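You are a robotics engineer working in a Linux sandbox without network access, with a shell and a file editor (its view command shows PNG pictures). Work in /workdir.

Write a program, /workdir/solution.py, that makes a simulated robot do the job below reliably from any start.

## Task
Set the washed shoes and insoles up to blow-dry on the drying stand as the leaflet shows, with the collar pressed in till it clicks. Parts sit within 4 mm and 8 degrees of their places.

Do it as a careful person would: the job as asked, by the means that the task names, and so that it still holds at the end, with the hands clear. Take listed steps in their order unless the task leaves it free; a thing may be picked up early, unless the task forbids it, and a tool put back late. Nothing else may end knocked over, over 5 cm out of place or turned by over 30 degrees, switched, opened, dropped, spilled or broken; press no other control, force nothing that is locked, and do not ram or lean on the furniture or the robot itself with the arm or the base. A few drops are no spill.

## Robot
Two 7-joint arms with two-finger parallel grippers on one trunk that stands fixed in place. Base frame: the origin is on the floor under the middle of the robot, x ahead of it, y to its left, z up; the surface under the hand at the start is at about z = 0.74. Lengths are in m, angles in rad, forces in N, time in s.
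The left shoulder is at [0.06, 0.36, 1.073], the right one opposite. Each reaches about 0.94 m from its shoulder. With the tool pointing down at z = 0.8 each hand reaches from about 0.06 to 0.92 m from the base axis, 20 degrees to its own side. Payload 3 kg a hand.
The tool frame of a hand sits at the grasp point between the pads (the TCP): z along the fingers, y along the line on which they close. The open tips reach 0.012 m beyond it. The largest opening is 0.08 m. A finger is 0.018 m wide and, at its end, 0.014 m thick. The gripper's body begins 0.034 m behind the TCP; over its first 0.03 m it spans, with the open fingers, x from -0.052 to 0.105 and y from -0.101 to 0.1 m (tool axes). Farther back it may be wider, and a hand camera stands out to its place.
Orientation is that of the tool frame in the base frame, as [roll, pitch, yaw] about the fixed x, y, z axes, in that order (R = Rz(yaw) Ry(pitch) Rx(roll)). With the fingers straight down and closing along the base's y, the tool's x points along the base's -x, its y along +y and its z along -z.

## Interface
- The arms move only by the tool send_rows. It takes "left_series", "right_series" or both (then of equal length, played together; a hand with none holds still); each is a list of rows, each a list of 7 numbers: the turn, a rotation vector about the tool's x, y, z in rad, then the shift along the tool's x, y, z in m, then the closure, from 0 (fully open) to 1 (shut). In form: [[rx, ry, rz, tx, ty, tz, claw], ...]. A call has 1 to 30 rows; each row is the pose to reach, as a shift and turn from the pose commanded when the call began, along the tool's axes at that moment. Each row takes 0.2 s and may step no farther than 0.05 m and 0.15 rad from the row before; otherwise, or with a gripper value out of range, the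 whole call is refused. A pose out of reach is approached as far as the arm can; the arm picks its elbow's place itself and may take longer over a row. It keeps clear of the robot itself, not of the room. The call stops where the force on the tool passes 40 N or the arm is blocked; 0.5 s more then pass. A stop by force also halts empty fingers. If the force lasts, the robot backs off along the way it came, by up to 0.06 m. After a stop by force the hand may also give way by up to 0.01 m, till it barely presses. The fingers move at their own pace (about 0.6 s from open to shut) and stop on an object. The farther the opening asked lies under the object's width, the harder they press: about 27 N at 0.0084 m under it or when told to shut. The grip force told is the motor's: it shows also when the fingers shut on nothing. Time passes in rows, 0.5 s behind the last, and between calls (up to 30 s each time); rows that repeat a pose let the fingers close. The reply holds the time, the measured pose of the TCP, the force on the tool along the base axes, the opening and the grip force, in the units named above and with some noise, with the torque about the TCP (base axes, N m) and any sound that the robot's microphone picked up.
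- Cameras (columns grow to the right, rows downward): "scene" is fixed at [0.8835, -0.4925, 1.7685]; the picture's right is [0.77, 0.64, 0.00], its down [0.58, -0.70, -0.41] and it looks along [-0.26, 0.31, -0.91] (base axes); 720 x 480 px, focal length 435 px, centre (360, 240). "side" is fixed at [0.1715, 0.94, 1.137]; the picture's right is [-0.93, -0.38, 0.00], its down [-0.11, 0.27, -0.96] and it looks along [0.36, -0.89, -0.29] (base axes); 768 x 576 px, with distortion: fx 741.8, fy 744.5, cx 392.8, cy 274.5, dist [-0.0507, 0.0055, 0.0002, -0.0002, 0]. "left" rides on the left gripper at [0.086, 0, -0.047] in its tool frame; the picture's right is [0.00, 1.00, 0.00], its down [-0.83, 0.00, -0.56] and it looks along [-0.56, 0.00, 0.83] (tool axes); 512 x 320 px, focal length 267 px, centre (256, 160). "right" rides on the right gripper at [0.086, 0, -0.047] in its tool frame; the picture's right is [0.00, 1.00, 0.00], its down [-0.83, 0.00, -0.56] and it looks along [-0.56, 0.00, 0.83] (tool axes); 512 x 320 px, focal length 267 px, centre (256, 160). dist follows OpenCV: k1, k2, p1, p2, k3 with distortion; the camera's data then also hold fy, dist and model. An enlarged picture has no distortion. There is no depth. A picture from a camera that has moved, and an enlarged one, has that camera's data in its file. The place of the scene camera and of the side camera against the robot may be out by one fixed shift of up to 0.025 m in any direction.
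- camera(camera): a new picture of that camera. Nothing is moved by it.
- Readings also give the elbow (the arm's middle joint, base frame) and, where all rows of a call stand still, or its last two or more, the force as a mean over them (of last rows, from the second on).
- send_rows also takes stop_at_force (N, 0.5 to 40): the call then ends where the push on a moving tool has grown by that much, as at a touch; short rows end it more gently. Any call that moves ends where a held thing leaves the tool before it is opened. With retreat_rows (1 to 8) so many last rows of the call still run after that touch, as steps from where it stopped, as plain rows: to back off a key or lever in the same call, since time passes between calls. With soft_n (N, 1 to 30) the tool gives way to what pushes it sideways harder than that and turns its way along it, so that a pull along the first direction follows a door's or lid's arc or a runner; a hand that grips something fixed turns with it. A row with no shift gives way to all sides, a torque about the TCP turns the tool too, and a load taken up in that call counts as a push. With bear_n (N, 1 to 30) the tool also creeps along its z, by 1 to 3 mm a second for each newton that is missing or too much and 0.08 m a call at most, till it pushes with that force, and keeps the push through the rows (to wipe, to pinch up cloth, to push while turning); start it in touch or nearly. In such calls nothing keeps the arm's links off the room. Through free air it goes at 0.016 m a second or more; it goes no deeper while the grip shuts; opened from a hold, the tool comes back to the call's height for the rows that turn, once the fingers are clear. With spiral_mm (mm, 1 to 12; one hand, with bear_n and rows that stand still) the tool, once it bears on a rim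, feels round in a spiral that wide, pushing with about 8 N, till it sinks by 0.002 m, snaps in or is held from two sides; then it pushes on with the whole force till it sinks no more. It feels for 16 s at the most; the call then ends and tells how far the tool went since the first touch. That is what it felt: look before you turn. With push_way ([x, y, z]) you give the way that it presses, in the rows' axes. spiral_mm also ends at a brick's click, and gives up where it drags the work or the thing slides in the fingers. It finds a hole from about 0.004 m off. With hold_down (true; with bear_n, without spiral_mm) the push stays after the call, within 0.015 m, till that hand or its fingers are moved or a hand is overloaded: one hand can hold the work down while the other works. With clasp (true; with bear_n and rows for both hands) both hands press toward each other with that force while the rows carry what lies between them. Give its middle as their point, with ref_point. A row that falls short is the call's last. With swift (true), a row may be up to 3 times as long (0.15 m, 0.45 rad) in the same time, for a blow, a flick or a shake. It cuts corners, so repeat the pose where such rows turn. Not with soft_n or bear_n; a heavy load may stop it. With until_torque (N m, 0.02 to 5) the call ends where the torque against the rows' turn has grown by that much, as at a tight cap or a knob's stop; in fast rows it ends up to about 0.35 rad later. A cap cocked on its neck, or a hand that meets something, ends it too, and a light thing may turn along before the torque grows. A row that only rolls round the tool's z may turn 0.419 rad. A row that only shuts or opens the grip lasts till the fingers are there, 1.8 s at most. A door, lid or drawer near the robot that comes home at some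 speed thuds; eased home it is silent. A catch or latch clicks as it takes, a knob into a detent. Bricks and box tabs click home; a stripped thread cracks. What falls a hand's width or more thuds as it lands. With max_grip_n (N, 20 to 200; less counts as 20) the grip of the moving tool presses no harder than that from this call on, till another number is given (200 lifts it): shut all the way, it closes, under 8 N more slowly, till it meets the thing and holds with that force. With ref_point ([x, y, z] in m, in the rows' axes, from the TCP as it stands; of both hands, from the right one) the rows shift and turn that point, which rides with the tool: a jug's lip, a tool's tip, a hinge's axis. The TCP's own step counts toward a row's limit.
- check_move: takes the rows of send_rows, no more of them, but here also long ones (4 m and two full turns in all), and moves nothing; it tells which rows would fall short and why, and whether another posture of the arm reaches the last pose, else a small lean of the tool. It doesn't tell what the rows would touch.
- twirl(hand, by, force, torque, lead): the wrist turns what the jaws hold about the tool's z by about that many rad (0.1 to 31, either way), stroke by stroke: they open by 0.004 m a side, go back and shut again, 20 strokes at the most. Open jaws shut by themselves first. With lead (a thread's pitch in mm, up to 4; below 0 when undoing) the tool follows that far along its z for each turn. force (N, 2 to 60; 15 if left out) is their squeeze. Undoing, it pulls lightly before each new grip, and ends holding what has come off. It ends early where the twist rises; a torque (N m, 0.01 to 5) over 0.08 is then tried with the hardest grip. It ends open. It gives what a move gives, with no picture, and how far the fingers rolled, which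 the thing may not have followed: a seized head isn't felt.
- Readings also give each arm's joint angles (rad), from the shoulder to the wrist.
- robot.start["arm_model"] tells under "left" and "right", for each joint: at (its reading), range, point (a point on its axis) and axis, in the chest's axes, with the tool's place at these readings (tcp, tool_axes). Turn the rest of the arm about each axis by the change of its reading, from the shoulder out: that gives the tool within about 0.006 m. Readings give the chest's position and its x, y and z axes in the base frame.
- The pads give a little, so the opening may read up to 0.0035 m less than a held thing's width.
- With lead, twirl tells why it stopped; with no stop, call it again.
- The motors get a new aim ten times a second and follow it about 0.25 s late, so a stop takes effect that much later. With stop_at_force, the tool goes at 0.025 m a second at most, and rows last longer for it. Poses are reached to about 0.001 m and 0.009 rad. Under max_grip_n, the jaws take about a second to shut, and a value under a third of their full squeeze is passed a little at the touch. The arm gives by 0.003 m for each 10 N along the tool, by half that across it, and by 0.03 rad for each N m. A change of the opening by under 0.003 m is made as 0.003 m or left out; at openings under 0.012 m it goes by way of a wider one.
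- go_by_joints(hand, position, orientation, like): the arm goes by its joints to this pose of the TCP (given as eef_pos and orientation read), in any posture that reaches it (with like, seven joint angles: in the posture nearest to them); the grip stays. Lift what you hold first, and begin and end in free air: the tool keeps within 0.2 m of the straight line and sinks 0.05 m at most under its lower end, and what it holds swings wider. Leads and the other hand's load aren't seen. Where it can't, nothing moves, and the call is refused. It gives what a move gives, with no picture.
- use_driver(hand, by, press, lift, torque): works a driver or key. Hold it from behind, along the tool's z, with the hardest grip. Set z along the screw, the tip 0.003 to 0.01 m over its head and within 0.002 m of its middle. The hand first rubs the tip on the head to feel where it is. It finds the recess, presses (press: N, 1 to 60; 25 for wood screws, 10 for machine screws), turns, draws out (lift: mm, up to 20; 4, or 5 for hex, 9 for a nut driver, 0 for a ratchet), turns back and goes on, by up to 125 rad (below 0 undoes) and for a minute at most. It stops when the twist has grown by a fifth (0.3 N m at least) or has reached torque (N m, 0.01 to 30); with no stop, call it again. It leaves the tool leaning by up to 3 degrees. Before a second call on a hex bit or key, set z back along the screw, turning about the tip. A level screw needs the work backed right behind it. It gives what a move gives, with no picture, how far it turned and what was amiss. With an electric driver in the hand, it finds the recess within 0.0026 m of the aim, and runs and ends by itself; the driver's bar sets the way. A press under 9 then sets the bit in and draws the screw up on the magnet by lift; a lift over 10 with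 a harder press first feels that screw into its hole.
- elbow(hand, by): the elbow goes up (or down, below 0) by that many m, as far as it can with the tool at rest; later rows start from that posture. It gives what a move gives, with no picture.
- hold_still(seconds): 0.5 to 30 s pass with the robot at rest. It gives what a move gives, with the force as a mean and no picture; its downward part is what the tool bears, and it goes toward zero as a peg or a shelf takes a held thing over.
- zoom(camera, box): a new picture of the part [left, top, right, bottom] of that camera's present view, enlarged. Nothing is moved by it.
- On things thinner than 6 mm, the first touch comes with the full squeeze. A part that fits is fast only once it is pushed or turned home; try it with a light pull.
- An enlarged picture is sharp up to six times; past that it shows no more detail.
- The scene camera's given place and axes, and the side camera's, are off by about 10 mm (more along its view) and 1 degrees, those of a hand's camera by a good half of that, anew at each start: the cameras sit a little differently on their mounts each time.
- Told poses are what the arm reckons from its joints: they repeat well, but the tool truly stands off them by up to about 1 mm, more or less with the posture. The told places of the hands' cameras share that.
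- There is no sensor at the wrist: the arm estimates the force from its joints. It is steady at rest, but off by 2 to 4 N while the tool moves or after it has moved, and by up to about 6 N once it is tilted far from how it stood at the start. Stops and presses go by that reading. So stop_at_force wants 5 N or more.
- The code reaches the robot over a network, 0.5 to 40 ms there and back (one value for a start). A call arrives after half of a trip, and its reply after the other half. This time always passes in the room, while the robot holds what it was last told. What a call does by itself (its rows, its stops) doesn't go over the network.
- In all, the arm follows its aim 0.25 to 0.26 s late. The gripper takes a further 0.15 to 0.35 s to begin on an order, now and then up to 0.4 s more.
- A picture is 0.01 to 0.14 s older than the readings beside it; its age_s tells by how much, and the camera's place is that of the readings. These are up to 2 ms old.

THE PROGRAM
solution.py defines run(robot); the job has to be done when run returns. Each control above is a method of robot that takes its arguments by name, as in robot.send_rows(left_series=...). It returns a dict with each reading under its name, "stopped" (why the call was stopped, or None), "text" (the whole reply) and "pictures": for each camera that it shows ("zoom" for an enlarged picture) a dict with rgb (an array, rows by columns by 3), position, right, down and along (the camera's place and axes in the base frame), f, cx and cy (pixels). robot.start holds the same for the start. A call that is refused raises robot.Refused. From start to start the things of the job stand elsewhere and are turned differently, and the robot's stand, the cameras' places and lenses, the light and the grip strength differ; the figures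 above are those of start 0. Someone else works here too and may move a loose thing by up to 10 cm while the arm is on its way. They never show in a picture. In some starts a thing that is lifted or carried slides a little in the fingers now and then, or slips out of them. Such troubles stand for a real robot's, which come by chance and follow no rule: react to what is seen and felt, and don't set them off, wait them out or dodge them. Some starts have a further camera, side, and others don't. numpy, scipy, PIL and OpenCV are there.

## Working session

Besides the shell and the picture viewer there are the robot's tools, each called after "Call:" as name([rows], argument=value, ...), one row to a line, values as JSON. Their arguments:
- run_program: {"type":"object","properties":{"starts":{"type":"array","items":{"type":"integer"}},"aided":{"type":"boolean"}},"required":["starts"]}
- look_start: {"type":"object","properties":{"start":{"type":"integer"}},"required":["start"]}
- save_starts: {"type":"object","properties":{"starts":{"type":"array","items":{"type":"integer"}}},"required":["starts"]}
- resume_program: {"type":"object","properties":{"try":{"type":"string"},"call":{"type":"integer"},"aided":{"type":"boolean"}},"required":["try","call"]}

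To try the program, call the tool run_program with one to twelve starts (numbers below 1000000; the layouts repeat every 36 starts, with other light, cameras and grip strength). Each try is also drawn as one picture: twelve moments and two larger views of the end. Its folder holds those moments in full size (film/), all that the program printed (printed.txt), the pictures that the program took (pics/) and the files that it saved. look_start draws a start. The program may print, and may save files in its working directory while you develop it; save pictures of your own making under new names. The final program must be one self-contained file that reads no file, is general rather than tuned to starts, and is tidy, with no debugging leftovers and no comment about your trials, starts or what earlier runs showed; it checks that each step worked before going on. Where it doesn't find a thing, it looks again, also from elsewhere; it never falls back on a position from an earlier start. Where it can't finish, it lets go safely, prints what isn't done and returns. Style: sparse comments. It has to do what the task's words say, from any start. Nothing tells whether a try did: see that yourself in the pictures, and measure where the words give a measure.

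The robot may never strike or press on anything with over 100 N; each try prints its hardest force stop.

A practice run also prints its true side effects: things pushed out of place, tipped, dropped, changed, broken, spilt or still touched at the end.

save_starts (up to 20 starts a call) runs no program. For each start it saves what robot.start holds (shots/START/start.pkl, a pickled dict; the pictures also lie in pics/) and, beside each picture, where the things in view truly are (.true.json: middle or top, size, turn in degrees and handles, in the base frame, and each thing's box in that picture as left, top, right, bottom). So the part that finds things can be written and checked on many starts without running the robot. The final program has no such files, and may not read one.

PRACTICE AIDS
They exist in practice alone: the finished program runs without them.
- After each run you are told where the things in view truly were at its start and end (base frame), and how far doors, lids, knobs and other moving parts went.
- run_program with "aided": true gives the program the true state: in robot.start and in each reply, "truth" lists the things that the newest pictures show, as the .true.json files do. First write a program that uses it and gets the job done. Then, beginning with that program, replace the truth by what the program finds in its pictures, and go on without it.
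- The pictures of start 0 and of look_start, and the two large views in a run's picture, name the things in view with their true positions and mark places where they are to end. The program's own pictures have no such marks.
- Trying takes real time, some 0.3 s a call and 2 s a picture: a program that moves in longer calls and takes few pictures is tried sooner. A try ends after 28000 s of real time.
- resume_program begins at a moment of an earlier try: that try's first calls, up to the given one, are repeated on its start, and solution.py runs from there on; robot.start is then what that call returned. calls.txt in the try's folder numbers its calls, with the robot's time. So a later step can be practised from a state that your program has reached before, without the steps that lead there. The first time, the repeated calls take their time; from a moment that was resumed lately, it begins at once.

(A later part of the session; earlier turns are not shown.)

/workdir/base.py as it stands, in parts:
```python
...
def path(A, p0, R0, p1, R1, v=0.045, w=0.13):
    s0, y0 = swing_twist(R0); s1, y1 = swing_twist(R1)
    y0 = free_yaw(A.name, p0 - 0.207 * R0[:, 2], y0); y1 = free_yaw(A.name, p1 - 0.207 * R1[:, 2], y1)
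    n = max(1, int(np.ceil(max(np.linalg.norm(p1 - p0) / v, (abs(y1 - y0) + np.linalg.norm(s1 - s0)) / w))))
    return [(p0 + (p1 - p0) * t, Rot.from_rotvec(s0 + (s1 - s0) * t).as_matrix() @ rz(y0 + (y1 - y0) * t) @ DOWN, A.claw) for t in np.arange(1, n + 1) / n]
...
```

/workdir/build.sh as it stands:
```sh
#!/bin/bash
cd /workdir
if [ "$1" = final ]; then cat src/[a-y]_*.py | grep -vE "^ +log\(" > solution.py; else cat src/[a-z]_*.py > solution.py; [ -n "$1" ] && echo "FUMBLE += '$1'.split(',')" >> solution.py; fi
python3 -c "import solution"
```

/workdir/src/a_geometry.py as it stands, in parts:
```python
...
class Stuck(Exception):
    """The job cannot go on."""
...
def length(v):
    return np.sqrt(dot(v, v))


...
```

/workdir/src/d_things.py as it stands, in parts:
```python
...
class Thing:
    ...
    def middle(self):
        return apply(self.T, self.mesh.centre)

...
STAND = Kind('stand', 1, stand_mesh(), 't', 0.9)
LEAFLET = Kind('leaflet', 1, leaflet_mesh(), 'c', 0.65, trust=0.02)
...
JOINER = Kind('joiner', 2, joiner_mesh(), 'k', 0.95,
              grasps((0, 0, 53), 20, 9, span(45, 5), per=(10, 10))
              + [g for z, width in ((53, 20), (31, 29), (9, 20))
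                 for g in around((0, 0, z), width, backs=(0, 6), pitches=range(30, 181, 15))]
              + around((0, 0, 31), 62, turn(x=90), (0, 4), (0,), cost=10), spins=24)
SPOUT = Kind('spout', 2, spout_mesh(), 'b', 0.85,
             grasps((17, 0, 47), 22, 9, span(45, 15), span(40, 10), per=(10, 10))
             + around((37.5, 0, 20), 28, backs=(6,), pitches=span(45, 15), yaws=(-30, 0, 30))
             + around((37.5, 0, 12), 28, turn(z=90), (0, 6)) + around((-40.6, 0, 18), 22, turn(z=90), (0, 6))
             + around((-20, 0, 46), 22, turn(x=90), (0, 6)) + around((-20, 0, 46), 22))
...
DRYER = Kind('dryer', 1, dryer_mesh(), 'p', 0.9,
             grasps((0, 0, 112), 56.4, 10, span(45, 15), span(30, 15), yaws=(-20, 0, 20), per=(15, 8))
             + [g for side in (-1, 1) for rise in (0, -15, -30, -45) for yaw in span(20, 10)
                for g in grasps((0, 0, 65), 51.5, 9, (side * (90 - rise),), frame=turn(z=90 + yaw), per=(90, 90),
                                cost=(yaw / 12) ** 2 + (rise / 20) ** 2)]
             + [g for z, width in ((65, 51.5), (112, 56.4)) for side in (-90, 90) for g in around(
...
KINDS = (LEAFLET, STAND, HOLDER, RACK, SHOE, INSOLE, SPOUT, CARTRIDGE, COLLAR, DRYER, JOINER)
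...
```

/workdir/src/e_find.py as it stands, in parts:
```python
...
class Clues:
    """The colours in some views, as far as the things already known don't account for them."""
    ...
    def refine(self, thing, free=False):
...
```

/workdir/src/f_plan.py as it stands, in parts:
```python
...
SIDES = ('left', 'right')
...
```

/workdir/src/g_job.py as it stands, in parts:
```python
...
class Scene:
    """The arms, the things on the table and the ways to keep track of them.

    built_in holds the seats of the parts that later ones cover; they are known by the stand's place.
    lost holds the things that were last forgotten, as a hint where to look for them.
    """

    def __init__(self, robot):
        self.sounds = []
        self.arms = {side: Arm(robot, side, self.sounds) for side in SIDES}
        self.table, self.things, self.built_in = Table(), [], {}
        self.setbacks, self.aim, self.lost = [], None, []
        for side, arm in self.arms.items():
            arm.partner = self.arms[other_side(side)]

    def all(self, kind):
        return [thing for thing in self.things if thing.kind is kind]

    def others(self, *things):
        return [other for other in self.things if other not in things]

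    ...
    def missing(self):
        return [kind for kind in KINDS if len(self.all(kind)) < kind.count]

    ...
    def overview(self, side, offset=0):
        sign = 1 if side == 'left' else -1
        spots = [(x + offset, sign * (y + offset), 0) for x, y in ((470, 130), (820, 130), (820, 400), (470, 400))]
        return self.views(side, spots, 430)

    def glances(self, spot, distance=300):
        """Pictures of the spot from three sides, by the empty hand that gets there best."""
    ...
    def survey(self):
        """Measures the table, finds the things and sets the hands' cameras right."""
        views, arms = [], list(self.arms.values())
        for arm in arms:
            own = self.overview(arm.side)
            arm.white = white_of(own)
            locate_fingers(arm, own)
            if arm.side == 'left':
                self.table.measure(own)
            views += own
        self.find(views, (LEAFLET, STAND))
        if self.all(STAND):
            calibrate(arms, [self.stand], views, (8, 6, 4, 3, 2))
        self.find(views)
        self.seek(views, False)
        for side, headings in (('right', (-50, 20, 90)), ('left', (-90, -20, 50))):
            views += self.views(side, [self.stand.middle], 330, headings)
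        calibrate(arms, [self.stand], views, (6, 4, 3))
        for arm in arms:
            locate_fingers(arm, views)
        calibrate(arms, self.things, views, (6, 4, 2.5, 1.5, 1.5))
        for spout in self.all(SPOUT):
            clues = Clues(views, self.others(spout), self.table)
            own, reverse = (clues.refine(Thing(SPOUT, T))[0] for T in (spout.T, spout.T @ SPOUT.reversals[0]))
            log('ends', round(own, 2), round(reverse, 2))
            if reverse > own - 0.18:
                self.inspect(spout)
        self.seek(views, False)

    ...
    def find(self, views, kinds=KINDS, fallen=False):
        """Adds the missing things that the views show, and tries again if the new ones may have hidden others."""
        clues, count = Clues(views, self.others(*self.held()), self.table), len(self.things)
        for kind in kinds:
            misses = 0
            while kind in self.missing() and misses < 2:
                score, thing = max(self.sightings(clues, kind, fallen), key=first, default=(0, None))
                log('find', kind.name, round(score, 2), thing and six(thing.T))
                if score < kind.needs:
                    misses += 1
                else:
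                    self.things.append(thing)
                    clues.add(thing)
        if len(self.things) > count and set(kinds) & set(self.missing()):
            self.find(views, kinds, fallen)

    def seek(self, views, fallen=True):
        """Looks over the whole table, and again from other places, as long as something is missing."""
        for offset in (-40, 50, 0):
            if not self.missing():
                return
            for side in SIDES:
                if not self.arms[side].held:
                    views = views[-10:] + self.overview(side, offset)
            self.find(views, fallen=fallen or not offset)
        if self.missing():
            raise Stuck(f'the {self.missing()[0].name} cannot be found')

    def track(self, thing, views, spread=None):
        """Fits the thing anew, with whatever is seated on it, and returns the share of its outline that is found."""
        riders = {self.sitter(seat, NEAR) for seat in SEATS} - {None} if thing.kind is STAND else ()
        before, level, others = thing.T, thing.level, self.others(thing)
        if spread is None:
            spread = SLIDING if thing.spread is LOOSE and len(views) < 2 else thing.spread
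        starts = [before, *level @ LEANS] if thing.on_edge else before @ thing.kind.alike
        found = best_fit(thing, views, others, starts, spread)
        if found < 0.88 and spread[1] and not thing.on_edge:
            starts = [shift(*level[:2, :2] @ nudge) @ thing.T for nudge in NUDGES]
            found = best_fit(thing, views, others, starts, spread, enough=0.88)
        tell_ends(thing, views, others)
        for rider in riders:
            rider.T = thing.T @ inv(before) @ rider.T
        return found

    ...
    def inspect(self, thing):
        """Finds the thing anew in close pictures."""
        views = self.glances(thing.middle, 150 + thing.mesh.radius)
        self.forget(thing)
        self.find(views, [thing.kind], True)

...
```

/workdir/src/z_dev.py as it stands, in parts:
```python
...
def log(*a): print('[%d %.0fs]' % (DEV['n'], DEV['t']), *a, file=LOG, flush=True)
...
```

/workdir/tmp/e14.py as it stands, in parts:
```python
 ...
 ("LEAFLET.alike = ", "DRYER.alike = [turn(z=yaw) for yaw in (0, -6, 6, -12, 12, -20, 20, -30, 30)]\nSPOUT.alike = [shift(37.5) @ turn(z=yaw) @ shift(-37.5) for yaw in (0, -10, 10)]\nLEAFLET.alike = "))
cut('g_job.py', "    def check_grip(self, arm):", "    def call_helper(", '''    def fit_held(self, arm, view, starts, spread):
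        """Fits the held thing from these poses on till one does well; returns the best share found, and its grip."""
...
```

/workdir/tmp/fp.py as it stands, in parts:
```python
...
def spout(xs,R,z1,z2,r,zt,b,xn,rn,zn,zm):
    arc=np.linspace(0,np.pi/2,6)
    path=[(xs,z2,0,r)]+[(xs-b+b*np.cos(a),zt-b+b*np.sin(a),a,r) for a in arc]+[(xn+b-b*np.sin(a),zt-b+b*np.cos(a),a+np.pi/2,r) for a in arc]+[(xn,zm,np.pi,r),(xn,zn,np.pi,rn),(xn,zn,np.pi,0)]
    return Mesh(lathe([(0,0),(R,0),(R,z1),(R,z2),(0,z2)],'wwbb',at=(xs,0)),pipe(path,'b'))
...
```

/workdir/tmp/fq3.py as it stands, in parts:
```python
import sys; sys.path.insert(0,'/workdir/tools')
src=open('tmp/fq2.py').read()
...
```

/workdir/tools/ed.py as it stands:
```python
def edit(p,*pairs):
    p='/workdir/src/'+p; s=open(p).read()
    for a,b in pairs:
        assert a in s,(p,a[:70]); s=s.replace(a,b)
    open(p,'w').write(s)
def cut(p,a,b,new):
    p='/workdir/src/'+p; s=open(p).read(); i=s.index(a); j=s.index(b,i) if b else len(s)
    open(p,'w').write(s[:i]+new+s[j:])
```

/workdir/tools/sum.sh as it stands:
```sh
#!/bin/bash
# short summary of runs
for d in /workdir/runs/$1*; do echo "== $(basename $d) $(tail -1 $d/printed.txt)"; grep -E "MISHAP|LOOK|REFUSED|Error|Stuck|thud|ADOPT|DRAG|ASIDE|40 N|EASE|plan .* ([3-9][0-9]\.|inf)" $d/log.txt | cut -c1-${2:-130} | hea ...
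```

```bash
cd /workdir && cat > tmp/e1.py <<'E'
import sys; sys.path.insert(0,'/workdir/tools')
from ed import *
edit('g_job.py',
("""    lost holds the things that were last forgotten, as a hint where to look for them.
""","""    lost holds the things that were last forgotten, as a hint where to look for them.
    hunches holds the sightings that fell a little short, with their scores.
"""),
("self.setbacks, self.aim, self.lost = [], None, []","self.setbacks, self.aim, self.lost, self.hunches = [], None, [], []"),
("""        self.find(views)
        self.seek(views, False)
        for side, headings""","""        self.find(views)
        self.seek(views, False, (LEAFLET, STAND, DRYER))
        for side, headings"""),
("""        for spout in self.all(SPOUT):
            clues = Clues(views, self.others(spout), self.table)
            own, reverse = (clues.refine(Thing(SPOUT, T))[0] for T in (spout.T, spout.T @ SPOUT.reversals[0]))
            log('ends', round(own, 2), round(reverse, 2))
            if reverse > own - 0.18:
                self.inspect(spout)
""","""        self.find(views)
        for thing in self.all(SPOUT) + self.all(JOINER):
            kind, clues = thing.kind, Clues(views, self.others(thing), self.table)
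            own, *reverse = (clues.refine(Thing(kind, thing.T @ T))[0] for T in (np.eye(4), *kind.reversals))
            log('ends', round(own, 2), np.round(reverse, 2))
            if own < kind.needs + 0.08 or any(own < score + 0.18 for score in reverse):
                self.inspect(thing)
"""),
("""                if score < kind.needs:
                    misses += 1
""","""                if score < kind.needs:
                    misses += 1
                    self.hunches += [(score, thing)] * int(score > kind.needs - 0.3)
"""))
cut('g_job.py','    def seek(self','    def track(','''    def follow_hunches(self, kinds, fallen):
        """Takes a close look at up to three spots where something that is missing seemed to be."""
        spots = []
        for _, thing in sorted(self.hunches, key=first, reverse=True):
            if thing.kind in set(kinds) & set(self.missing()) and len(spots) < 3:
                if all(length(thing.middle - spot) > 60 for spot in spots):
                    spots.append(thing.middle)
                    log('HUNCH', thing.kind.name, thing.middle.round())
                    self.find(self.glances(thing.middle, 150 + thing.mesh.radius), [thing.kind], fallen)
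        self.hunches = []

    def seek(self, views, fallen=True, kinds=KINDS):
        """Looks over the whole table, and again from other places, as long as one of these kinds is missing."""
        for offset in (-40, 50, 0, None):
            self.follow_hunches(kinds, fallen)
            wanted = [kind for kind in self.missing() if kind in kinds]
            if not wanted:
                return
            if offset is None:
                raise Stuck(f'the {wanted[0].name} cannot be found')
            for side in SIDES:
                if not self.arms[side].held:
                    views = views[-10:] + self.overview(side, offset)
            self.find(views, fallen=fallen or not offset)

''')
E
python3 tmp/e1.py && ./build.sh && grep -n "def find" -A20 src/g_job.py
```

```text
191:    def find(self, views, kinds=KINDS, fallen=False):
192-        """Adds the missing things that the views show, and tries again if the new ones may have hidden others."""
193-        clues, count = Clues(views, self.others(*self.held()), self.table), len(self.things)
194-        for kind in kinds:
195-            misses = 0
196-            while kind in self.missing() and misses < 2:
197-                score, thing = max(self.sightings(clues, kind, fallen), key=first, default=(0, None))
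198-                log('find', kind.name, round(score, 2), thing and six(thing.T))
199-                if score < kind.needs:
200-                    misses += 1
201-                    self.hunches += [(score, thing)] * int(score > kind.needs - 0.3)
202-                else:
203-                    self.things.append(thing)
204-                    clues.add(thing)
205-        if len(self.things) > count and set(kinds) & set(self.missing()):
206-            self.find(views, kinds, fallen)
207-
208-    def follow_hunches(self, kinds, fallen):
209-        """Takes a close look at up to three spots where something that is missing seemed to be."""
210-        spots = []
211-        for _, thing in sorted(self.hunches, key=first, reverse=True):
```

```bash
cd /workdir && cp -r src bak/src17 && tools/sum.sh 078 150 8; grep -h "swivel" runs/078_*/log.txt | sed 's/.*swivel//' | awk -F'[][]' '{print $2}' | awk '{f=sqrt($1*$1+$2*$2); if(f>m)m=f} END{print "max side force",m}'
```

```text
== 078_start235 real 509 robot 813 calls 608 q3 0.73
[127 183s] plan insole 35.7 1 Stop
[142 207s] EASE 11.986443063823218 [-27.12   6.77  -0.  ]
[170 241s] plan insole 46.7 1 Stop
[427 558s] plan dryer 32.1 2 Stop
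== 078_start236 real 485 robot 753 calls 587 q3 0.51
[128 191s] ADOPT
== 078_start237 real 541 robot 791 calls 628 q3 0.71
[118 154s] ADOPT
== 078_start238 real 550 robot 839 calls 642 q3 1.05
[286 363s] ADOPT
== 078_start239 real 223 robot 333 calls 263 q3 0.35
== 078_start240 real 670 robot 985 calls 714 q3 0.95
[130 180s] plan insole 36.3 1 Stop
[366 473s] MISHAP the cartridge slipped out of the fingers
[397 524s] plan shoe 36.6 1 Stop
[513 673s] MISHAP the dryer slipped out of the fingers
== 078_start241 real 634 robot 934 calls 701 q3 0.84
[111 160s] MISHAP the shoe slipped out of the fingers
[411 548s] MISHAP the cartridge slipped out of the fingers
== 078_start242 real 649 robot 953 calls 718 q3 0.54
[364 453s] ADOPT
[376 466s] ADOPT
[381 471s] ADOPT
[451 555s] plan cartridge 39.5 2 Stop
[583 725s] plan dryer 46.6 1 Handover
== 078_start243 real 625 robot 1000 calls 833 q3 0.62
[757 897s] plan insole 45.9 1 Stop
== 078_start244 real 641 robot 994 calls 772 q3 0.64
[521 642s] MISHAP the collar slipped out of the fingers
== 078_start245 real 598 robot 891 calls 618 q3 0.58
[113 161s] ADOPT
[441 596s] plan dryer 41.8 1 Handover
== 078_start246 real 748 robot 1126 calls 767 q3 0.87
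[87 134s] ADOPT
[109 160s] MISHAP the shoe slipped out of the fingers
[289 412s] plan joiner inf 0 []
[289 412s] ASIDE joiner [ 928. -294.   31.] inf 0
[289 412s] ASIDE dryer [ 717. -383.   77.] 62.7 1
[303 460s] MISHAP the dryer slipped out of the fingers
[334 518s] plan joiner 32.5 2 Stop
max side force 4.20595
```

Call:
run_program(starts=[239,247,248,249,250,251,252,253,254,255,256,257])

```text
start 239: the program ran to its end; ended at 855 s after 684 calls; force stops 0; side effects: none; picture: runs/079_start239/film.png
truly, at the start (base frame, m): drying stand middle [0.62, 0.124, 0.761], turned -89.0 degrees; washed green shoe middle [0.326, 0.188, 0.774], turned -111.0 degrees; washed insole middle [0.709, 0.431, 0.782], turned -100.0 degrees; pipe joiner middle [0.787, 0.071, 0.771], turned 145.0 degrees; air spout middle [0.539, -0.356, 0.768], turned 179.0 degrees; washed green shoe middle [0.553, 0.442, 0.774], turned -77.0 degrees; washed insole middle [0.748, 0.424, 0.782], turned -100.0 degrees; pipe joiner middle [0.437, 0.106, 0.771], turned -168.0 degrees; air spout middle [0.485, -0.262, 0.768], turned -128.0 degrees; scent cartridge middle [0.523, -0.125, 0.751], turned -5.0 degrees; travel hair dryer middle [0.803, -0.261, 0.761], turned -100.0 degrees; dryer collar middle [0.651, -0.271, 0.76], turned -70.0 degrees; wooden insole holder middle [0.73, 0.427, 0.76], turned -100.0 degrees; wooden dryer holder middle [0.734, -0.13, 0.758], turned -85.0 degrees
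truly, at the end (base frame, m): drying stand middle [0.62, 0.124, 0.761], turned -89.0 degrees; washed green shoe middle [0.574, 0.181, 0.786], turned -89.0 degrees; washed insole middle [0.515, 0.182, 0.784], turned -89.0 degrees; pipe joiner middle [0.578, 0.056, 0.789], turned 102.0 degrees; air spout middle [0.576, 0.095, 0.822], turned -88.0 degrees; washed green shoe middle [0.663, 0.184, 0.786], turned -89.0 degrees; washed insole middle [0.723, 0.186, 0.784], turned -89.0 degrees; pipe joiner middle [0.666, 0.057, 0.789], turned -168.0 degrees; air spout middle [0.666, 0.097, 0.822], turned -91.0 degrees; scent cartridge middle [0.623, -0.008, 0.769], turned 91.0 degrees; travel hair dryer middle [0.623, -0.052, 0.855], turned -89.0 degrees; dryer collar middle [0.623, -0.008, 0.794], turned -43.0 degrees
All parts are in place.
real 616 robot 855 calls 684 q3 0.83

start 247: the program ran to its end; ended at 842 s after 671 calls; force stops 0; side effects: none; picture: runs/079_start247/film.png
truly, at the start (base frame, m): drying stand middle [0.651, 0.057, 0.761], turned -97.0 degrees; washed green shoe middle [0.383, 0.369, 0.774], turned 133.0 degrees; washed insole middle [0.722, 0.382, 0.782], turned -88.0 degrees; pipe joiner middle [0.515, -0.23, 0.771], turned -33.0 degrees; air spout middle [0.609, -0.25, 0.768], turned 85.0 degrees; washed green shoe middle [0.576, 0.351, 0.774], turned -94.0 degrees; washed insole middle [0.762, 0.383, 0.782], turned -88.0 degrees; pipe joiner middle [0.517, -0.447, 0.771], turned 68.0 degrees; air spout middle [0.411, -0.18, 0.768], turned -73.0 degrees; scent cartridge middle [0.389, -0.064, 0.751], turned -52.0 degrees; travel hair dryer middle [0.721, -0.332, 0.761], turned 72.0 degrees; dryer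 collar middle [0.478, -0.327, 0.76], turned -155.0 degrees; wooden dryer holder middle [0.738, -0.19, 0.758], turned -90.0 degrees; wooden insole holder middle [0.743, 0.383, 0.76], turned -88.0 degrees
truly, at the end (base frame, m): drying stand middle [0.651, 0.058, 0.761], turned -97.0 degrees; washed green shoe middle [0.616, 0.122, 0.786], turned -97.0 degrees; washed insole middle [0.555, 0.13, 0.784], turned -97.0 degrees; pipe joiner middle [0.599, -0.004, 0.789], turned -9.0 degrees; air spout middle [0.605, 0.035, 0.822], turned -99.0 degrees; washed green shoe middle [0.701, 0.109, 0.786], turned -97.0 degrees; washed insole middle [0.758, 0.106, 0.784], turned -97.0 degrees; pipe joiner middle [0.687, -0.015, 0.789], turned 94.0 degrees; air spout middle [0.691, 0.025, 0.822], turned -97.0 degrees; scent cartridge middle [0.635, -0.073, 0.769], turned -97.0 degrees; travel hair dryer middle [0.63, -0.118, 0.855], turned -97.0 degrees; dryer collar middle [0.635, -0.074, 0.794], turned -135.0 degrees
All parts are in place.
real 654 robot 842 calls 671 q3 0.58

start 248: the program ran to its end; ended at 840 s after 651 calls; force stops 0; side effects: none; picture: runs/079_start248/film.png
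truly, at the start (base frame, m): drying stand middle [0.619, 0.052, 0.761], turned -86.0 degrees; washed green shoe middle [0.446, 0.335, 0.774], turned -7.0 degrees; washed insole middle [0.718, 0.354, 0.782], turned -88.0 degrees; pipe joiner middle [0.412, 0.0, 0.771], turned 165.0 degrees; air spout middle [0.635, -0.203, 0.768], turned -78.0 degrees; washed green shoe middle [0.631, 0.405, 0.774], turned -106.0 degrees; washed insole middle [0.758, 0.355, 0.782], turned -88.0 degrees; pipe joiner middle [0.517, -0.18, 0.771], turned 51.0 degrees; air spout middle [0.36, -0.282, 0.768], turned 29.0 degrees; scent cartridge middle [0.487, -0.292, 0.751], turned -52.0 degrees; travel hair dryer middle [0.826, -0.262, 0.762], turned -134.0 degrees; dryer collar middle [0.573, -0.312, 0.76], turned -133.0 degrees; wooden insole holder middle [0.739, 0.355, 0.76], turned -88.0 degrees; wooden dryer holder middle [0.738, -0.19, 0.758], turned -90.0 degrees; leaflet middle [0.902, 0.147, 0.873], turned -88.0 degrees
truly, at the end (base frame, m): drying stand middle [0.62, 0.052, 0.761], turned -86.0 degrees; washed green shoe middle [0.659, 0.114, 0.786], turned -87.0 degrees; washed insole middle [0.719, 0.12, 0.784], turned -86.0 degrees; pipe joiner middle [0.581, -0.018, 0.789], turned 150.0 degrees; air spout middle [0.665, 0.027, 0.822], turned -86.0 degrees; washed green shoe middle [0.572, 0.109, 0.786], turned -86.0 degrees; washed insole middle [0.512, 0.105, 0.784], turned -86.0 degrees; pipe joiner middle [0.668, -0.012, 0.789], turned 72.0 degrees; air spout middle [0.578, 0.022, 0.822], turned -87.0 degrees; scent cartridge middle [0.628, -0.08, 0.769], turned -86.0 degrees; travel hair dryer middle [0.632, -0.123, 0.855], turned -85.0 degrees; dryer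 collar middle [0.628, -0.079, 0.794], turned -110.0 degrees
All parts are in place.
real 622 robot 840 calls 651 q3 0.96

start 249: the program ran to its end; ended at 1024 s after 740 calls; force stops 0; side effects: none; picture: runs/079_start249/film.png
truly, at the start (base frame, m): drying stand middle [0.634, 0.011, 0.761], turned -97.0 degrees; washed green shoe middle [0.337, 0.288, 0.774], turned 60.0 degrees; washed insole middle [0.687, 0.315, 0.782], turned -88.0 degrees; pipe joiner middle [0.602, -0.353, 0.771], turned -27.0 degrees; air spout middle [0.579, -0.254, 0.768], turned 127.0 degrees; washed green shoe middle [0.552, 0.332, 0.774], turned 72.0 degrees; washed insole middle [0.727, 0.316, 0.782], turned -88.0 degrees; pipe joiner middle [0.439, -0.216, 0.771], turned -176.0 degrees; air spout middle [0.615, -0.447, 0.768], turned -93.0 degrees; scent cartridge middle [0.399, -0.141, 0.751], turned 59.0 degrees; travel hair dryer middle [0.792, -0.409, 0.761], turned 67.0 degrees; dryer collar middle [0.491, -0.424, 0.76], turned -63.0 degrees; wooden insole holder middle [0.709, 0.315, 0.76], turned -88.0 degrees; wooden dryer holder middle [0.738, -0.24, 0.758], turned -90.0 degrees; leaflet middle [0.909, 0.053, 0.873], turned -95.0 degrees
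truly, at the end (base frame, m): drying stand middle [0.634, 0.011, 0.761], turned -97.0 degrees; washed green shoe middle [0.598, 0.075, 0.786], turned -98.0 degrees; washed insole middle [0.538, 0.082, 0.784], turned -97.0 degrees; pipe joiner middle [0.583, -0.05, 0.789], turned 4.0 degrees; air spout middle [0.588, -0.011, 0.822], turned -98.0 degrees; washed green shoe middle [0.686, 0.065, 0.786], turned -96.0 degrees; washed insole middle [0.744, 0.058, 0.784], turned -97.0 degrees; pipe joiner middle [0.67, -0.061, 0.789], turned -176.0 degrees; air spout middle [0.676, -0.021, 0.822], turned -98.0 degrees; scent cartridge middle [0.619, -0.12, 0.769], turned 83.0 degrees; travel hair dryer middle [0.613, -0.163, 0.855], turned -97.0 degrees; dryer collar middle [0.619, -0.12, 0.794], turned -27.0 degrees
All parts are in place.
real 726 robot 1024 calls 740 q3 0.57

start 250: the program ran to its end; ended at 816 s after 656 calls; force stops 0; side effects: none; picture: runs/079_start250/film.png
truly, at the start (base frame, m): drying stand middle [0.721, 0.106, 0.761], turned -93.0 degrees; washed green shoe middle [0.474, 0.34, 0.774], turned 50.0 degrees; washed insole middle [0.899, 0.422, 0.782], turned -87.0 degrees; pipe joiner middle [0.458, -0.098, 0.771], turned 98.0 degrees; air spout middle [0.648, -0.162, 0.768], turned -112.0 degrees; washed green shoe middle [0.749, 0.428, 0.774], turned -61.0 degrees; washed insole middle [0.939, 0.424, 0.782], turned -87.0 degrees; pipe joiner middle [0.557, -0.064, 0.771], turned -135.0 degrees; air spout middle [0.741, -0.169, 0.768], turned -117.0 degrees; scent cartridge middle [0.436, -0.23, 0.751], turned 1.0 degrees; travel hair dryer middle [0.845, -0.235, 0.817], turned -95.0 degrees; dryer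 collar middle [0.72, -0.279, 0.76], turned 90.0 degrees
truly, at the end (base frame, m): drying stand middle [0.721, 0.106, 0.761], turned -93.0 degrees; washed green shoe middle [0.68, 0.167, 0.786], turned -93.0 degrees; washed insole middle [0.824, 0.161, 0.784], turned -93.0 degrees; pipe joiner middle [0.674, 0.041, 0.789], turned 97.0 degrees; air spout middle [0.763, 0.076, 0.822], turned -91.0 degrees; washed green shoe middle [0.766, 0.163, 0.786], turned -93.0 degrees; washed insole middle [0.62, 0.173, 0.784], turned -93.0 degrees; pipe joiner middle [0.762, 0.037, 0.789], turned -108.0 degrees; air spout middle [0.676, 0.081, 0.822], turned -93.0 degrees; scent cartridge middle [0.715, -0.026, 0.769], turned 87.0 degrees; travel hair dryer middle [0.712, -0.07, 0.855], turned -93.0 degrees; dryer collar middle [0.714, -0.026, 0.794], turned 111.0 degrees
All parts are in place.
real 563 robot 816 calls 656 q3 0.71

start 251: the program ran to its end; ended at 906 s after 651 calls; force stops 0; side effects: none; picture: runs/079_start251/film.png
truly, at the start (base frame, m): drying stand middle [0.717, -0.037, 0.761], turned -90.0 degrees; washed green shoe middle [0.45, 0.243, 0.774], turned 116.0 degrees; washed insole middle [0.776, 0.276, 0.782], turned -86.0 degrees; pipe joiner middle [0.467, 0.008, 0.771], turned -171.0 degrees; air spout middle [0.633, -0.296, 0.768], turned 127.0 degrees; washed green shoe middle [0.652, 0.3, 0.774], turned -82.0 degrees; washed insole middle [0.816, 0.279, 0.782], turned -86.0 degrees; pipe joiner middle [0.508, -0.243, 0.771], turned 110.0 degrees; air spout middle [0.415, -0.254, 0.768], turned 86.0 degrees; scent cartridge middle [0.519, -0.501, 0.751], turned 180.0 degrees; travel hair dryer middle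 [0.808, -0.435, 0.761], turned 93.0 degrees; dryer collar middle [0.621, -0.475, 0.76], turned -163.0 degrees; wooden dryer holder middle [0.788, -0.29, 0.758], turned -90.0 degrees; wooden insole holder middle [0.798, 0.277, 0.76], turned -86.0 degrees; leaflet middle [0.966, -0.018, 0.873], turned -92.0 degrees
truly, at the end (base frame, m): drying stand middle [0.717, -0.037, 0.761], turned -90.0 degrees; washed green shoe middle [0.674, 0.023, 0.786], turned -90.0 degrees; washed insole middle [0.613, 0.022, 0.784], turned -90.0 degrees; pipe joiner middle [0.761, -0.105, 0.789], turned 160.0 degrees; air spout middle [0.761, -0.066, 0.823], turned -90.0 degrees; washed green shoe middle [0.761, 0.023, 0.786], turned -90.0 degrees; washed insole middle [0.817, 0.021, 0.784], turned -90.0 degrees; pipe joiner middle [0.674, -0.104, 0.789], turned 101.0 degrees; air spout middle [0.674, -0.065, 0.822], turned -90.0 degrees; scent cartridge middle [0.717, -0.17, 0.769], turned -90.0 degrees; travel hair dryer middle [0.716, -0.214, 0.855], turned -91.0 degrees; dryer collar middle [0.717, -0.169, 0.794], turned -118.0 degrees
All parts are in place.
real 687 robot 906 calls 651 q3 0.72

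start 252: the program ran to its end; ended at 1028 s after 701 calls; force stops 0; side effects: none; picture: runs/079_start252/film.png
truly, at the start (base frame, m): drying stand middle [0.454, 0.006, 0.761], turned 167.0 degrees; washed green shoe middle [0.485, 0.388, 0.774], turned 102.0 degrees; washed insole middle [0.673, 0.359, 0.782], turned -83.0 degrees; pipe joiner middle [0.561, -0.199, 0.771], turned 19.0 degrees; air spout middle [0.573, -0.433, 0.768], turned -80.0 degrees; washed green shoe middle [0.514, 0.221, 0.774], turned 5.0 degrees; washed insole middle [0.712, 0.363, 0.782], turned -83.0 degrees; pipe joiner middle [0.362, -0.224, 0.771], turned -17.0 degrees; air spout middle [0.717, -0.106, 0.768], turned -76.0 degrees; scent cartridge middle [0.513, -0.264, 0.751], turned -13.0 degrees; travel hair dryer middle [0.813, -0.38, 0.761], turned 40.0 degrees; dryer collar middle [0.733, -0.448, 0.76], turned 90.0 degrees; wooden insole holder middle [0.694, 0.361, 0.76], turned -83.0 degrees; wooden dryer holder middle [0.738, -0.24, 0.758], turned -90.0 degrees
truly, at the end (base frame, m): drying stand middle [0.454, 0.006, 0.761], turned 167.0 degrees; washed green shoe middle [0.503, -0.049, 0.786], turned 167.0 degrees; washed insole middle [0.492, -0.109, 0.784], turned 167.0 degrees; pipe joiner middle [0.398, 0.064, 0.789], turned 88.0 degrees; air spout middle [0.417, -0.031, 0.822], turned 166.0 degrees; washed green shoe middle [0.522, 0.036, 0.786], turned 167.0 degrees; washed insole middle [0.537, 0.094, 0.784], turned 167.0 degrees; pipe joiner middle [0.379, -0.022, 0.789], turned 43.0 degrees; air spout middle [0.437, 0.055, 0.822], turned 167.0 degrees; scent cartridge middle [0.326, 0.036, 0.769], turned 167.0 degrees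; travel hair dryer middle [0.282, 0.045, 0.855], turned 167.0 degrees; dryer collar middle [0.326, 0.036, 0.794], turned 133.0 degrees
All parts are in place.
real 793 robot 1028 calls 701 q3 0.71

start 253: the program ran to its end; ended at 727 s after 524 calls; force stops 0; side effects: none; picture: runs/079_start253/film.png
truly, at the start (base frame, m): drying stand middle [0.676, -0.043, 0.761], turned -94.0 degrees; washed green shoe middle [0.442, 0.276, 0.774], turned 86.0 degrees; washed insole middle [0.764, 0.294, 0.782], turned -93.0 degrees; pipe joiner middle [0.627, -0.291, 0.771], turned 7.0 degrees; air spout middle [0.588, -0.534, 0.768], turned -28.0 degrees; washed green shoe middle [0.639, 0.277, 0.774], turned -63.0 degrees; washed insole middle [0.804, 0.292, 0.782], turned -93.0 degrees; pipe joiner middle [0.45, -0.309, 0.771], turned 118.0 degrees; air spout middle [0.467, -0.064, 0.768], turned 178.0 degrees; scent cartridge middle [0.538, -0.296, 0.751], turned 53.0 degrees; travel hair dryer middle [0.765, -0.454, 0.761], turned 96.0 degrees; dryer collar middle [0.591, -0.429, 0.76], turned -85.0 degrees; wooden dryer holder middle [0.738, -0.29, 0.758], turned -90.0 degrees; wooden insole holder middle [0.785, 0.293, 0.76], turned -93.0 degrees
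truly, at the end (base frame, m): drying stand middle [0.677, -0.043, 0.761], turned -94.0 degrees; washed green shoe middle [0.636, 0.02, 0.786], turned -94.0 degrees; washed insole middle [0.576, 0.022, 0.784], turned -94.0 degrees; pipe joiner middle [0.716, -0.113, 0.789], turned 23.0 degrees; air spout middle [0.632, -0.069, 0.822], turned -95.0 degrees; washed green shoe middle [0.724, 0.012, 0.786], turned -94.0 degrees; washed insole middle [0.78, 0.01, 0.784], turned -94.0 degrees; pipe joiner middle [0.629, -0.108, 0.789], turned 129.0 degrees; air spout middle [0.718, -0.074, 0.822], turned -92.0 degrees; scent cartridge middle [0.669, -0.176, 0.769], turned 86.0 degrees; travel hair dryer middle [0.665, -0.22, 0.855], turned -93.0 degrees; dryer collar middle [0.668, -0.175, 0.794], turned -55.0 degrees
All parts are in place.
real 640 robot 727 calls 524 q3 0.83

start 254: the program ran to its end; ended at 777 s after 561 calls; force stops 0; side effects: none; picture: runs/079_start254/film.png
truly, at the start (base frame, m): drying stand middle [0.727, -0.035, 0.761], turned -91.0 degrees; washed green shoe middle [0.507, 0.276, 0.774], turned -135.0 degrees; washed insole middle [0.816, 0.253, 0.782], turned -89.0 degrees; pipe joiner middle [0.454, -0.32, 0.771], turned -40.0 degrees; air spout middle [0.638, -0.35, 0.768], turned 144.0 degrees; washed green shoe middle [0.697, 0.286, 0.774], turned -69.0 degrees; washed insole middle [0.856, 0.254, 0.782], turned -89.0 degrees; pipe joiner middle [0.542, 0.038, 0.771], turned 123.0 degrees; air spout middle [0.887, -0.465, 0.768], turned 172.0 degrees; scent cartridge middle [0.638, -0.456, 0.751], turned -72.0 degrees; travel hair dryer middle [0.847, -0.333, 0.817], turned -82.0 degrees;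 dryer collar middle [0.516, -0.164, 0.76], turned -56.0 degrees; wooden insole holder middle [0.838, 0.254, 0.76], turned -89.0 degrees; wooden dryer holder middle [0.841, -0.288, 0.758], turned -82.0 degrees; leaflet middle [1.005, 0.092, 0.873], turned -87.0 degrees
truly, at the end (base frame, m): drying stand middle [0.727, -0.035, 0.761], turned -91.0 degrees; washed green shoe middle [0.685, 0.027, 0.786], turned -90.0 degrees; washed insole middle [0.828, 0.025, 0.784], turned -91.0 degrees; pipe joiner middle [0.683, -0.101, 0.789], turned -12.0 degrees; air spout middle [0.77, -0.063, 0.822], turned -89.0 degrees; washed green shoe middle [0.772, 0.023, 0.786], turned -91.0 degrees; washed insole middle [0.624, 0.027, 0.784], turned -91.0 degrees; pipe joiner middle [0.771, -0.102, 0.789], turned 100.0 degrees; air spout middle [0.684, -0.062, 0.822], turned -91.0 degrees; scent cartridge middle [0.726, -0.167, 0.769], turned -91.0 degrees; travel hair dryer middle [0.724, -0.211, 0.855], turned -91.0 degrees; dryer collar middle [0.726, -0.167, 0.794], turned -46.0 degrees
All parts are in place.
real 617 robot 777 calls 561 q3 1.13

start 255: the program ran to its end; ended at 3967 s after 2075 calls; force stops 0; side effects: none; picture: runs/079_start255/film.png
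truly, at the start (base frame, m): drying stand middle [0.628, 0.055, 0.761], turned -89.0 degrees; washed green shoe middle [0.454, 0.346, 0.774], turned -42.0 degrees; washed insole middle [0.716, 0.365, 0.782], turned -90.0 degrees; pipe joiner middle [0.576, -0.216, 0.771], turned -150.0 degrees; air spout middle [0.387, -0.192, 0.768], turned 3.0 degrees; washed green shoe middle [0.624, 0.352, 0.774], turned -85.0 degrees; washed insole middle [0.756, 0.365, 0.782], turned -90.0 degrees; pipe joiner middle [0.499, -0.254, 0.771], turned 63.0 degrees; air spout middle [0.664, -0.268, 0.768], turned 93.0 degrees; scent cartridge middle [0.364, -0.265, 0.751], turned -36.0 degrees; travel hair dryer middle [0.762, -0.275, 0.817], turned -116.0 degrees; dryer collar middle [0.427, 0.084, 0.76], turned 47.0 degrees; wooden dryer holder middle [0.782, -0.235, 0.758], turned -116.0 degrees; wooden insole holder middle [0.738, 0.365, 0.76], turned -90.0 degrees; leaflet middle [0.93, 0.081, 0.873], turned -90.0 degrees
truly, at the end (base frame, m): drying stand middle [0.633, 0.048, 0.761], turned -90.0 degrees; washed green shoe middle [0.675, 0.113, 0.786], turned -90.0 degrees; washed insole middle [0.53, 0.108, 0.784], turned -90.0 degrees; pipe joiner middle [0.677, -0.019, 0.789], turned -127.0 degrees; air spout middle [0.678, 0.027, 0.771], turned 0.0 degrees; washed green shoe middle [0.59, 0.108, 0.786], turned -90.0 degrees; washed insole middle [0.734, 0.109, 0.784], turned -90.0 degrees; pipe joiner middle [0.589, -0.019, 0.789], turned 77.0 degrees; air spout middle [0.664, -0.268, 0.768], turned 93.0 degrees; scent cartridge middle [0.364, -0.265, 0.751], turned -36.0 degrees; travel hair dryer middle [0.762, -0.275, 0.817], turned -116.0 degrees; dryer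 collar middle [0.427, 0.084, 0.76], turned 47.0 degrees
Cannot go on: there is no way to bring the spout to its place
Not in place: shoe, spout, spout, cartridge, collar, dryer
real 3143 robot 3967 calls 2075 q3 0.92

start 256: the program ran to its end; ended at 885 s after 641 calls; force stops 0; side effects: none; picture: runs/079_start256/film.png
truly, at the start (base frame, m): drying stand middle [0.749, -0.039, 0.761], turned -81.0 degrees; washed green shoe middle [0.601, 0.28, 0.774], turned 116.0 degrees; washed insole middle [0.822, 0.296, 0.782], turned -91.0 degrees; pipe joiner middle [0.551, -0.071, 0.771], turned -138.0 degrees; air spout middle [0.654, -0.336, 0.768], turned -71.0 degrees; washed green shoe middle [0.75, 0.288, 0.774], turned -84.0 degrees; washed insole middle [0.862, 0.295, 0.782], turned -91.0 degrees; pipe joiner middle [0.55, -0.387, 0.771], turned 38.0 degrees; air spout middle [0.736, -0.327, 0.768], turned -112.0 degrees; scent cartridge middle [0.436, -0.193, 0.751], turned 66.0 degrees; travel hair dryer middle [0.903, -0.373, 0.761], turned 73.0 degrees; dryer collar middle [0.755, -0.499, 0.76], turned -135.0 degrees; wooden dryer holder middle [0.838, -0.29, 0.758], turned -90.0 degrees; wooden insole holder middle [0.843, 0.296, 0.76], turned -91.0 degrees
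truly, at the end (base frame, m): drying stand middle [0.749, -0.039, 0.761], turned -81.0 degrees; washed green shoe middle [0.698, 0.012, 0.786], turned -81.0 degrees; washed insole middle [0.839, 0.036, 0.784], turned -81.0 degrees; pipe joiner middle [0.803, -0.099, 0.789], turned -147.0 degrees; air spout middle [0.796, -0.06, 0.822], turned -79.0 degrees; washed green shoe middle [0.784, 0.027, 0.786], turned -81.0 degrees; washed insole middle [0.637, 0.004, 0.784], turned -81.0 degrees; pipe joiner middle [0.717, -0.112, 0.789], turned 66.0 degrees; air spout middle [0.711, -0.073, 0.822], turned -81.0 degrees; scent cartridge middle [0.77, -0.169, 0.769], turned 99.0 degrees; travel hair dryer middle [0.777, -0.214, 0.855], turned -81.0 degrees; dryer collar middle [0.77, -0.17, 0.794], turned -90.0 degrees
All parts are in place.
real 692 robot 884 calls 641 q3 0.81

start 257: the program ran to its end; ended at 1005 s after 793 calls; force stops 1, the hardest at 40 N; side effects: none; picture: runs/079_start257/film.png
truly, at the start (base frame, m): drying stand middle [0.733, 0.125, 0.761], turned -89.0 degrees; washed green shoe middle [0.466, 0.356, 0.774], turned 3.0 degrees; washed insole middle [0.827, 0.414, 0.782], turned -88.0 degrees; pipe joiner middle [0.643, -0.152, 0.771], turned 50.0 degrees; air spout middle [0.783, -0.276, 0.768], turned 114.0 degrees; washed green shoe middle [0.718, 0.459, 0.774], turned -95.0 degrees; washed insole middle [0.867, 0.416, 0.782], turned -88.0 degrees; pipe joiner middle [0.648, -0.268, 0.771], turned -163.0 degrees; air spout middle [0.749, -0.113, 0.768], turned -89.0 degrees; scent cartridge middle [0.572, -0.117, 0.751], turned -109.0 degrees; travel hair dryer middle [0.975, -0.282, 0.762],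 turned -34.0 degrees; dryer collar middle [0.566, -0.322, 0.76], turned -137.0 degrees; wooden dryer holder middle [0.838, -0.14, 0.758], turned -90.0 degrees
truly, at the end (base frame, m): drying stand middle [0.734, 0.125, 0.761], turned -89.0 degrees; washed green shoe middle [0.777, 0.185, 0.786], turned -90.0 degrees; washed insole middle [0.833, 0.187, 0.784], turned -89.0 degrees; pipe joiner middle [0.779, 0.059, 0.789], turned 61.0 degrees; air spout middle [0.691, 0.097, 0.822], turned -89.0 degrees; washed green shoe middle [0.689, 0.183, 0.786], turned -89.0 degrees; washed insole middle [0.629, 0.185, 0.784], turned -89.0 degrees; pipe joiner middle [0.691, 0.057, 0.789], turned -146.0 degrees; air spout middle [0.779, 0.098, 0.822], turned -91.0 degrees; scent cartridge middle [0.736, -0.008, 0.769], turned -90.0 degrees; travel hair dryer middle [0.736, -0.052, 0.855], turned -89.0 degrees; dryer collar middle [0.735, -0.007, 0.794], turned -117.0 degrees
All parts are in place.
real 779 robot 1005 calls 793 q3 0.65
```

```bash
cd /workdir && grep -nE "MISHAP|DRAG|dragged|ASIDE|TAKE|plan |find |HUNCH|thud|LOOK" runs/079_start255/log.txt | awk -F'[][ ]' '$2>270' | cut -d: -f2- | cut -c1-150 | head -70; echo; grep -n -B6 -A6 "40 N\|passed" runs/079_start257/log.txt | cut -c1-220 | head -40
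```

```text
[280 364s] plan insole 14.8 1 Stop
[280 364s] TAKE left insole grasp [10.  0. 39.  0.  0.  0.] opening 20 tool [715.6 359.1  49.    0.    0.  -89.7]
[323 418s] plan insole 17.8 1 Stop
[330 433s] TAKE left insole grasp [30.  0. 48.  0. 15.  0.] opening 20 tool [523.7  78.9  60.    3.1  15.  -88. ]
[362 466s] plan joiner 12.0 1 Stop
[369 477s] TAKE left joiner grasp [ 0.  0. 53.  0.  0.  0.] opening 38 tool [ 576.3 -215.8   53.     0.    -0.   -96.2]
[404 518s] plan joiner 12.0 1 Stop
[408 526s] TAKE right joiner grasp [ 0.  0. 53.  0.  0.  0.] opening 38 tool [ 499.3 -253.7   53.    -0.     0.    53.6]
[446 568s] plan spout 12.2 1 Stop
[446 568s] TAKE right spout grasp [  17.    0.   47.    0.    0. -180.] opening 40 tool [ 403.7 -191.3   47.    -0.    -0.  -177.7]
[500 644s] MISHAP the spout is not where it was
[515 670s] find spout 1.08 [655.6  16.5  -0.    0.   -0.  147. ]
[528 697s] find spout 1.02 [ 659.6   36.6    0.    -0.     0.  -138.9]
[540 720s] plan shoe 21.7 1 Stop
[548 737s] TAKE left shoe grasp [ 14.   0.  40.   0. -15.   0.] opening 58.5 tool [674.4 111.8  52.    0.  -15.  -87.6]
[567 757s] MISHAP the shoe met something on its way down
[584 783s] find spout 0.91 [ 685.4  -10.8   62.1 -133.1   13.1   -1.2]
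[596 808s] find spout 1.23 [ 674.    -5.1   57.5 -137.     3.3  -13.3]
[596 808s] plan shoe 22.6 1 InHand
[629 859s] MISHAP the shoe has turned too far in the fingers
[629 859s] plan shoe 30.9 2 InHand
[685 931s] plan shoe 18.6 1 Stop
[691 943s] TAKE left shoe grasp [ 14.   0.  40.   0.  15. 180.] opening 71.5 tool [554.6 344.   40.    0.   15.   90. ]
[739 1005s] MISHAP the shoe has turned too far in the fingers
[739 1005s] plan shoe 32.3 2 InHand
[766 1050s] MISHAP the shoe met something on its way down
[778 1067s] plan shoe 32.6 2 InHand
[822 1134s] plan shoe 20.2 1 Stop
[822 1134s] TAKE left shoe grasp [14.  0. 40.  0. 15.  0.] opening 71.5 tool [567.1 366.4  40.   -0.   15.   30.6]
[865 1183s] plan shoe 32.1 1 Stop
[867 1190s] TAKE right shoe grasp [  14.    0.   40.    0.    0. -180.] opening 58.5 tool [664.4 108.3  52.   -0.    0.   90.4]
[892 1221s] MISHAP the shoe has turned too far in the fingers
[892 1221s] plan shoe 34.1 2 InHand
[933 1280s] plan shoe 20.3 1 Stop
[933 1280s] TAKE left shoe grasp [14.  0. 40.  0. 15.  0.] opening 71.5 tool [425.9 348.4  40.   -0.   15.  -59.2]
[966 1325s] MISHAP the shoe met something on its way down
[982 1350s] plan shoe 36.5 2 InHand
[1029 1420s] plan shoe 24.1 1 Stop
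[1037 1435s] TAKE left shoe grasp [ 14.   0.  40.   0.  30. 180.] opening 71.5 tool [547.8 348.1  40.   -0.   30.   59.8]
[1063 1466s] MISHAP the shoe met something on its way down
[1081 1497s] plan shoe 27.1 1 InHand
[1111 1546s] MISHAP the shoe met something on its way down
[1113 1552s]   rows {} F [ 3.1 -0.4 -2.7] gap 0.0 STOP stopped in row 10 (left hand): the held thing left the tool; the commanded pose is now the meas
[1113 1552s] MISHAP the shoe slipped out of the fingers
[1127 1573s] find shoe 1.26 [ 575.   292.3    0.     0.    -0.  -177.8]
[1139 1595s] find shoe 1.29 [ 574.8  292.4   -0.     0.    -0.  -177.7]
[1151 1616s] plan shoe 29.1 1 Stop
[1157 1629s] TAKE left shoe grasp [14.  0. 40.  0. 15.  0.] opening 71.5 tool [ 559.8  293.2   40.     0.    15.  -177.2]
[1192 1667s] plan spout inf 0 []
[1192 1667s] ASIDE spout [680.  11.  35.] inf 0
[1195 1705s] DRAG right [680.  11.  35.] [  -0. -135.    0.] True [709.8  -1.2  84.7   0.    0.    0. ]
[1200 1717s] MISHAP there is no way to bring the spout to its place
[1209 1729s] find spout 1.08 [631.8  53.5   0.    0.   -0.  -78.3]
[1222 1755s] find spout 0.94 [675.9  37.3   0.    0.    0.  -21. ]
[1234 1778s] plan spout inf 0 []
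[1234 1778s] ASIDE spout [675.  36.  29.] inf 0
[1234 1778s] MISHAP there is no way to bring the spout to its place
[1246 1824s] find spout 1.04 [675.1  57.6  25.6 -70.9  -9.6 157.9]
[1259 1850s] find spout 1.0 [674.   59.8  24.  -70.2 -11.5 160.8]
[1271 1872s] plan spout inf 0 []
[1271 1872s] ASIDE spout [665.  35.  33.] inf 0
[1271 1872s] MISHAP there is no way to bring the spout to its place
[1283 1919s] find spout 1.17 [673.6  61.8  23.5 -70.8 -13.3 162.8]
[1296 1944s] find spout 1.05 [669.   68.3  21.5 -73.  -19.2 170.8]
[1308 1967s] plan spout inf 0 []
[1308 1967s] ASIDE spout [667.  41.  29.] inf 0
[1308 1967s] MISHAP there is no way to bring the spout to its place
[1320 2013s] find spout 1.19 [674.4  61.9  23.6 -71.  -12.4 162.5]
[1333 2039s] find spout 1.04 [669.   68.1  21.4 -73.1 -19.1 170.7]
[1345 2062s] plan spout inf 0 []

65-[119 153s] TAKE left shoe grasp [14.  0. 40.  0.  0.  0.] opening 71.5 tool [717.4 447.3  40.    0.    0.  -95.7]
66-[122 158s]  fit shoe 1 q 0.94 [718.5 459.2   0.    0.    0.  -95.4] moved 2.0 0.3
67-[124 159s]  fit shoe 1 q 0.98 [718.1 459.1   0.    0.    0.  -95.5] moved 0.4 0.1
68-[130 167s]   open left 0 -> gap 51.8 F [-0.2 -0.3  1.9] q [-0.23  0.77  0.11  1.73 -0.12  0.65 -1.73]
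69-[131 167s]  grip shoe q 0.97 delta [ 2.7 -0.2 -0.4  0.4 -0.6 -0. ]
70-[131 167s] PUT [688.8 184.6  12.    0.   -0.  -89.2] tool [689.  170.6  51.7   0.   -0.  -89.2] F [-0.2 -0.3  1.9]
71:[133 172s]   rows {} F [1.  0.7 1. ] gap 0.0243 STOP stopped in row 8 (left hand): the force on the tool passed its limit at 40 N (the readings are from after the stop); the commanded pose is now the measured one []
72-[133 172s] MISHAP the shoe slipped out of the fingers
73-[143 186s]  fit stand 3 q 0.69 [734.1 125.   -0.    0.   -0.  -89.1] moved 0.5 0.1
74-[143 186s]  fit insole rack 2 q 0.54 [851.9 416.6   0.   -0.   -0.   89.7] moved 0.6 1.0
75-[143 186s]  fit insole rack 2 q 0.71 [849.  415.8  -0.   -0.    0.   92. ] moved 0.8 0.3
76-[143 186s]  fit shoe 3 q 0.75 [776.9 184.4  12.    0.   -0.  -89.7] moved 1.4 0.4
77-[143 186s]  fit insole 2 q 0.85 [870.  415.3  10.    4.   -0.1 -87.9] moved 1.9 0.9
```

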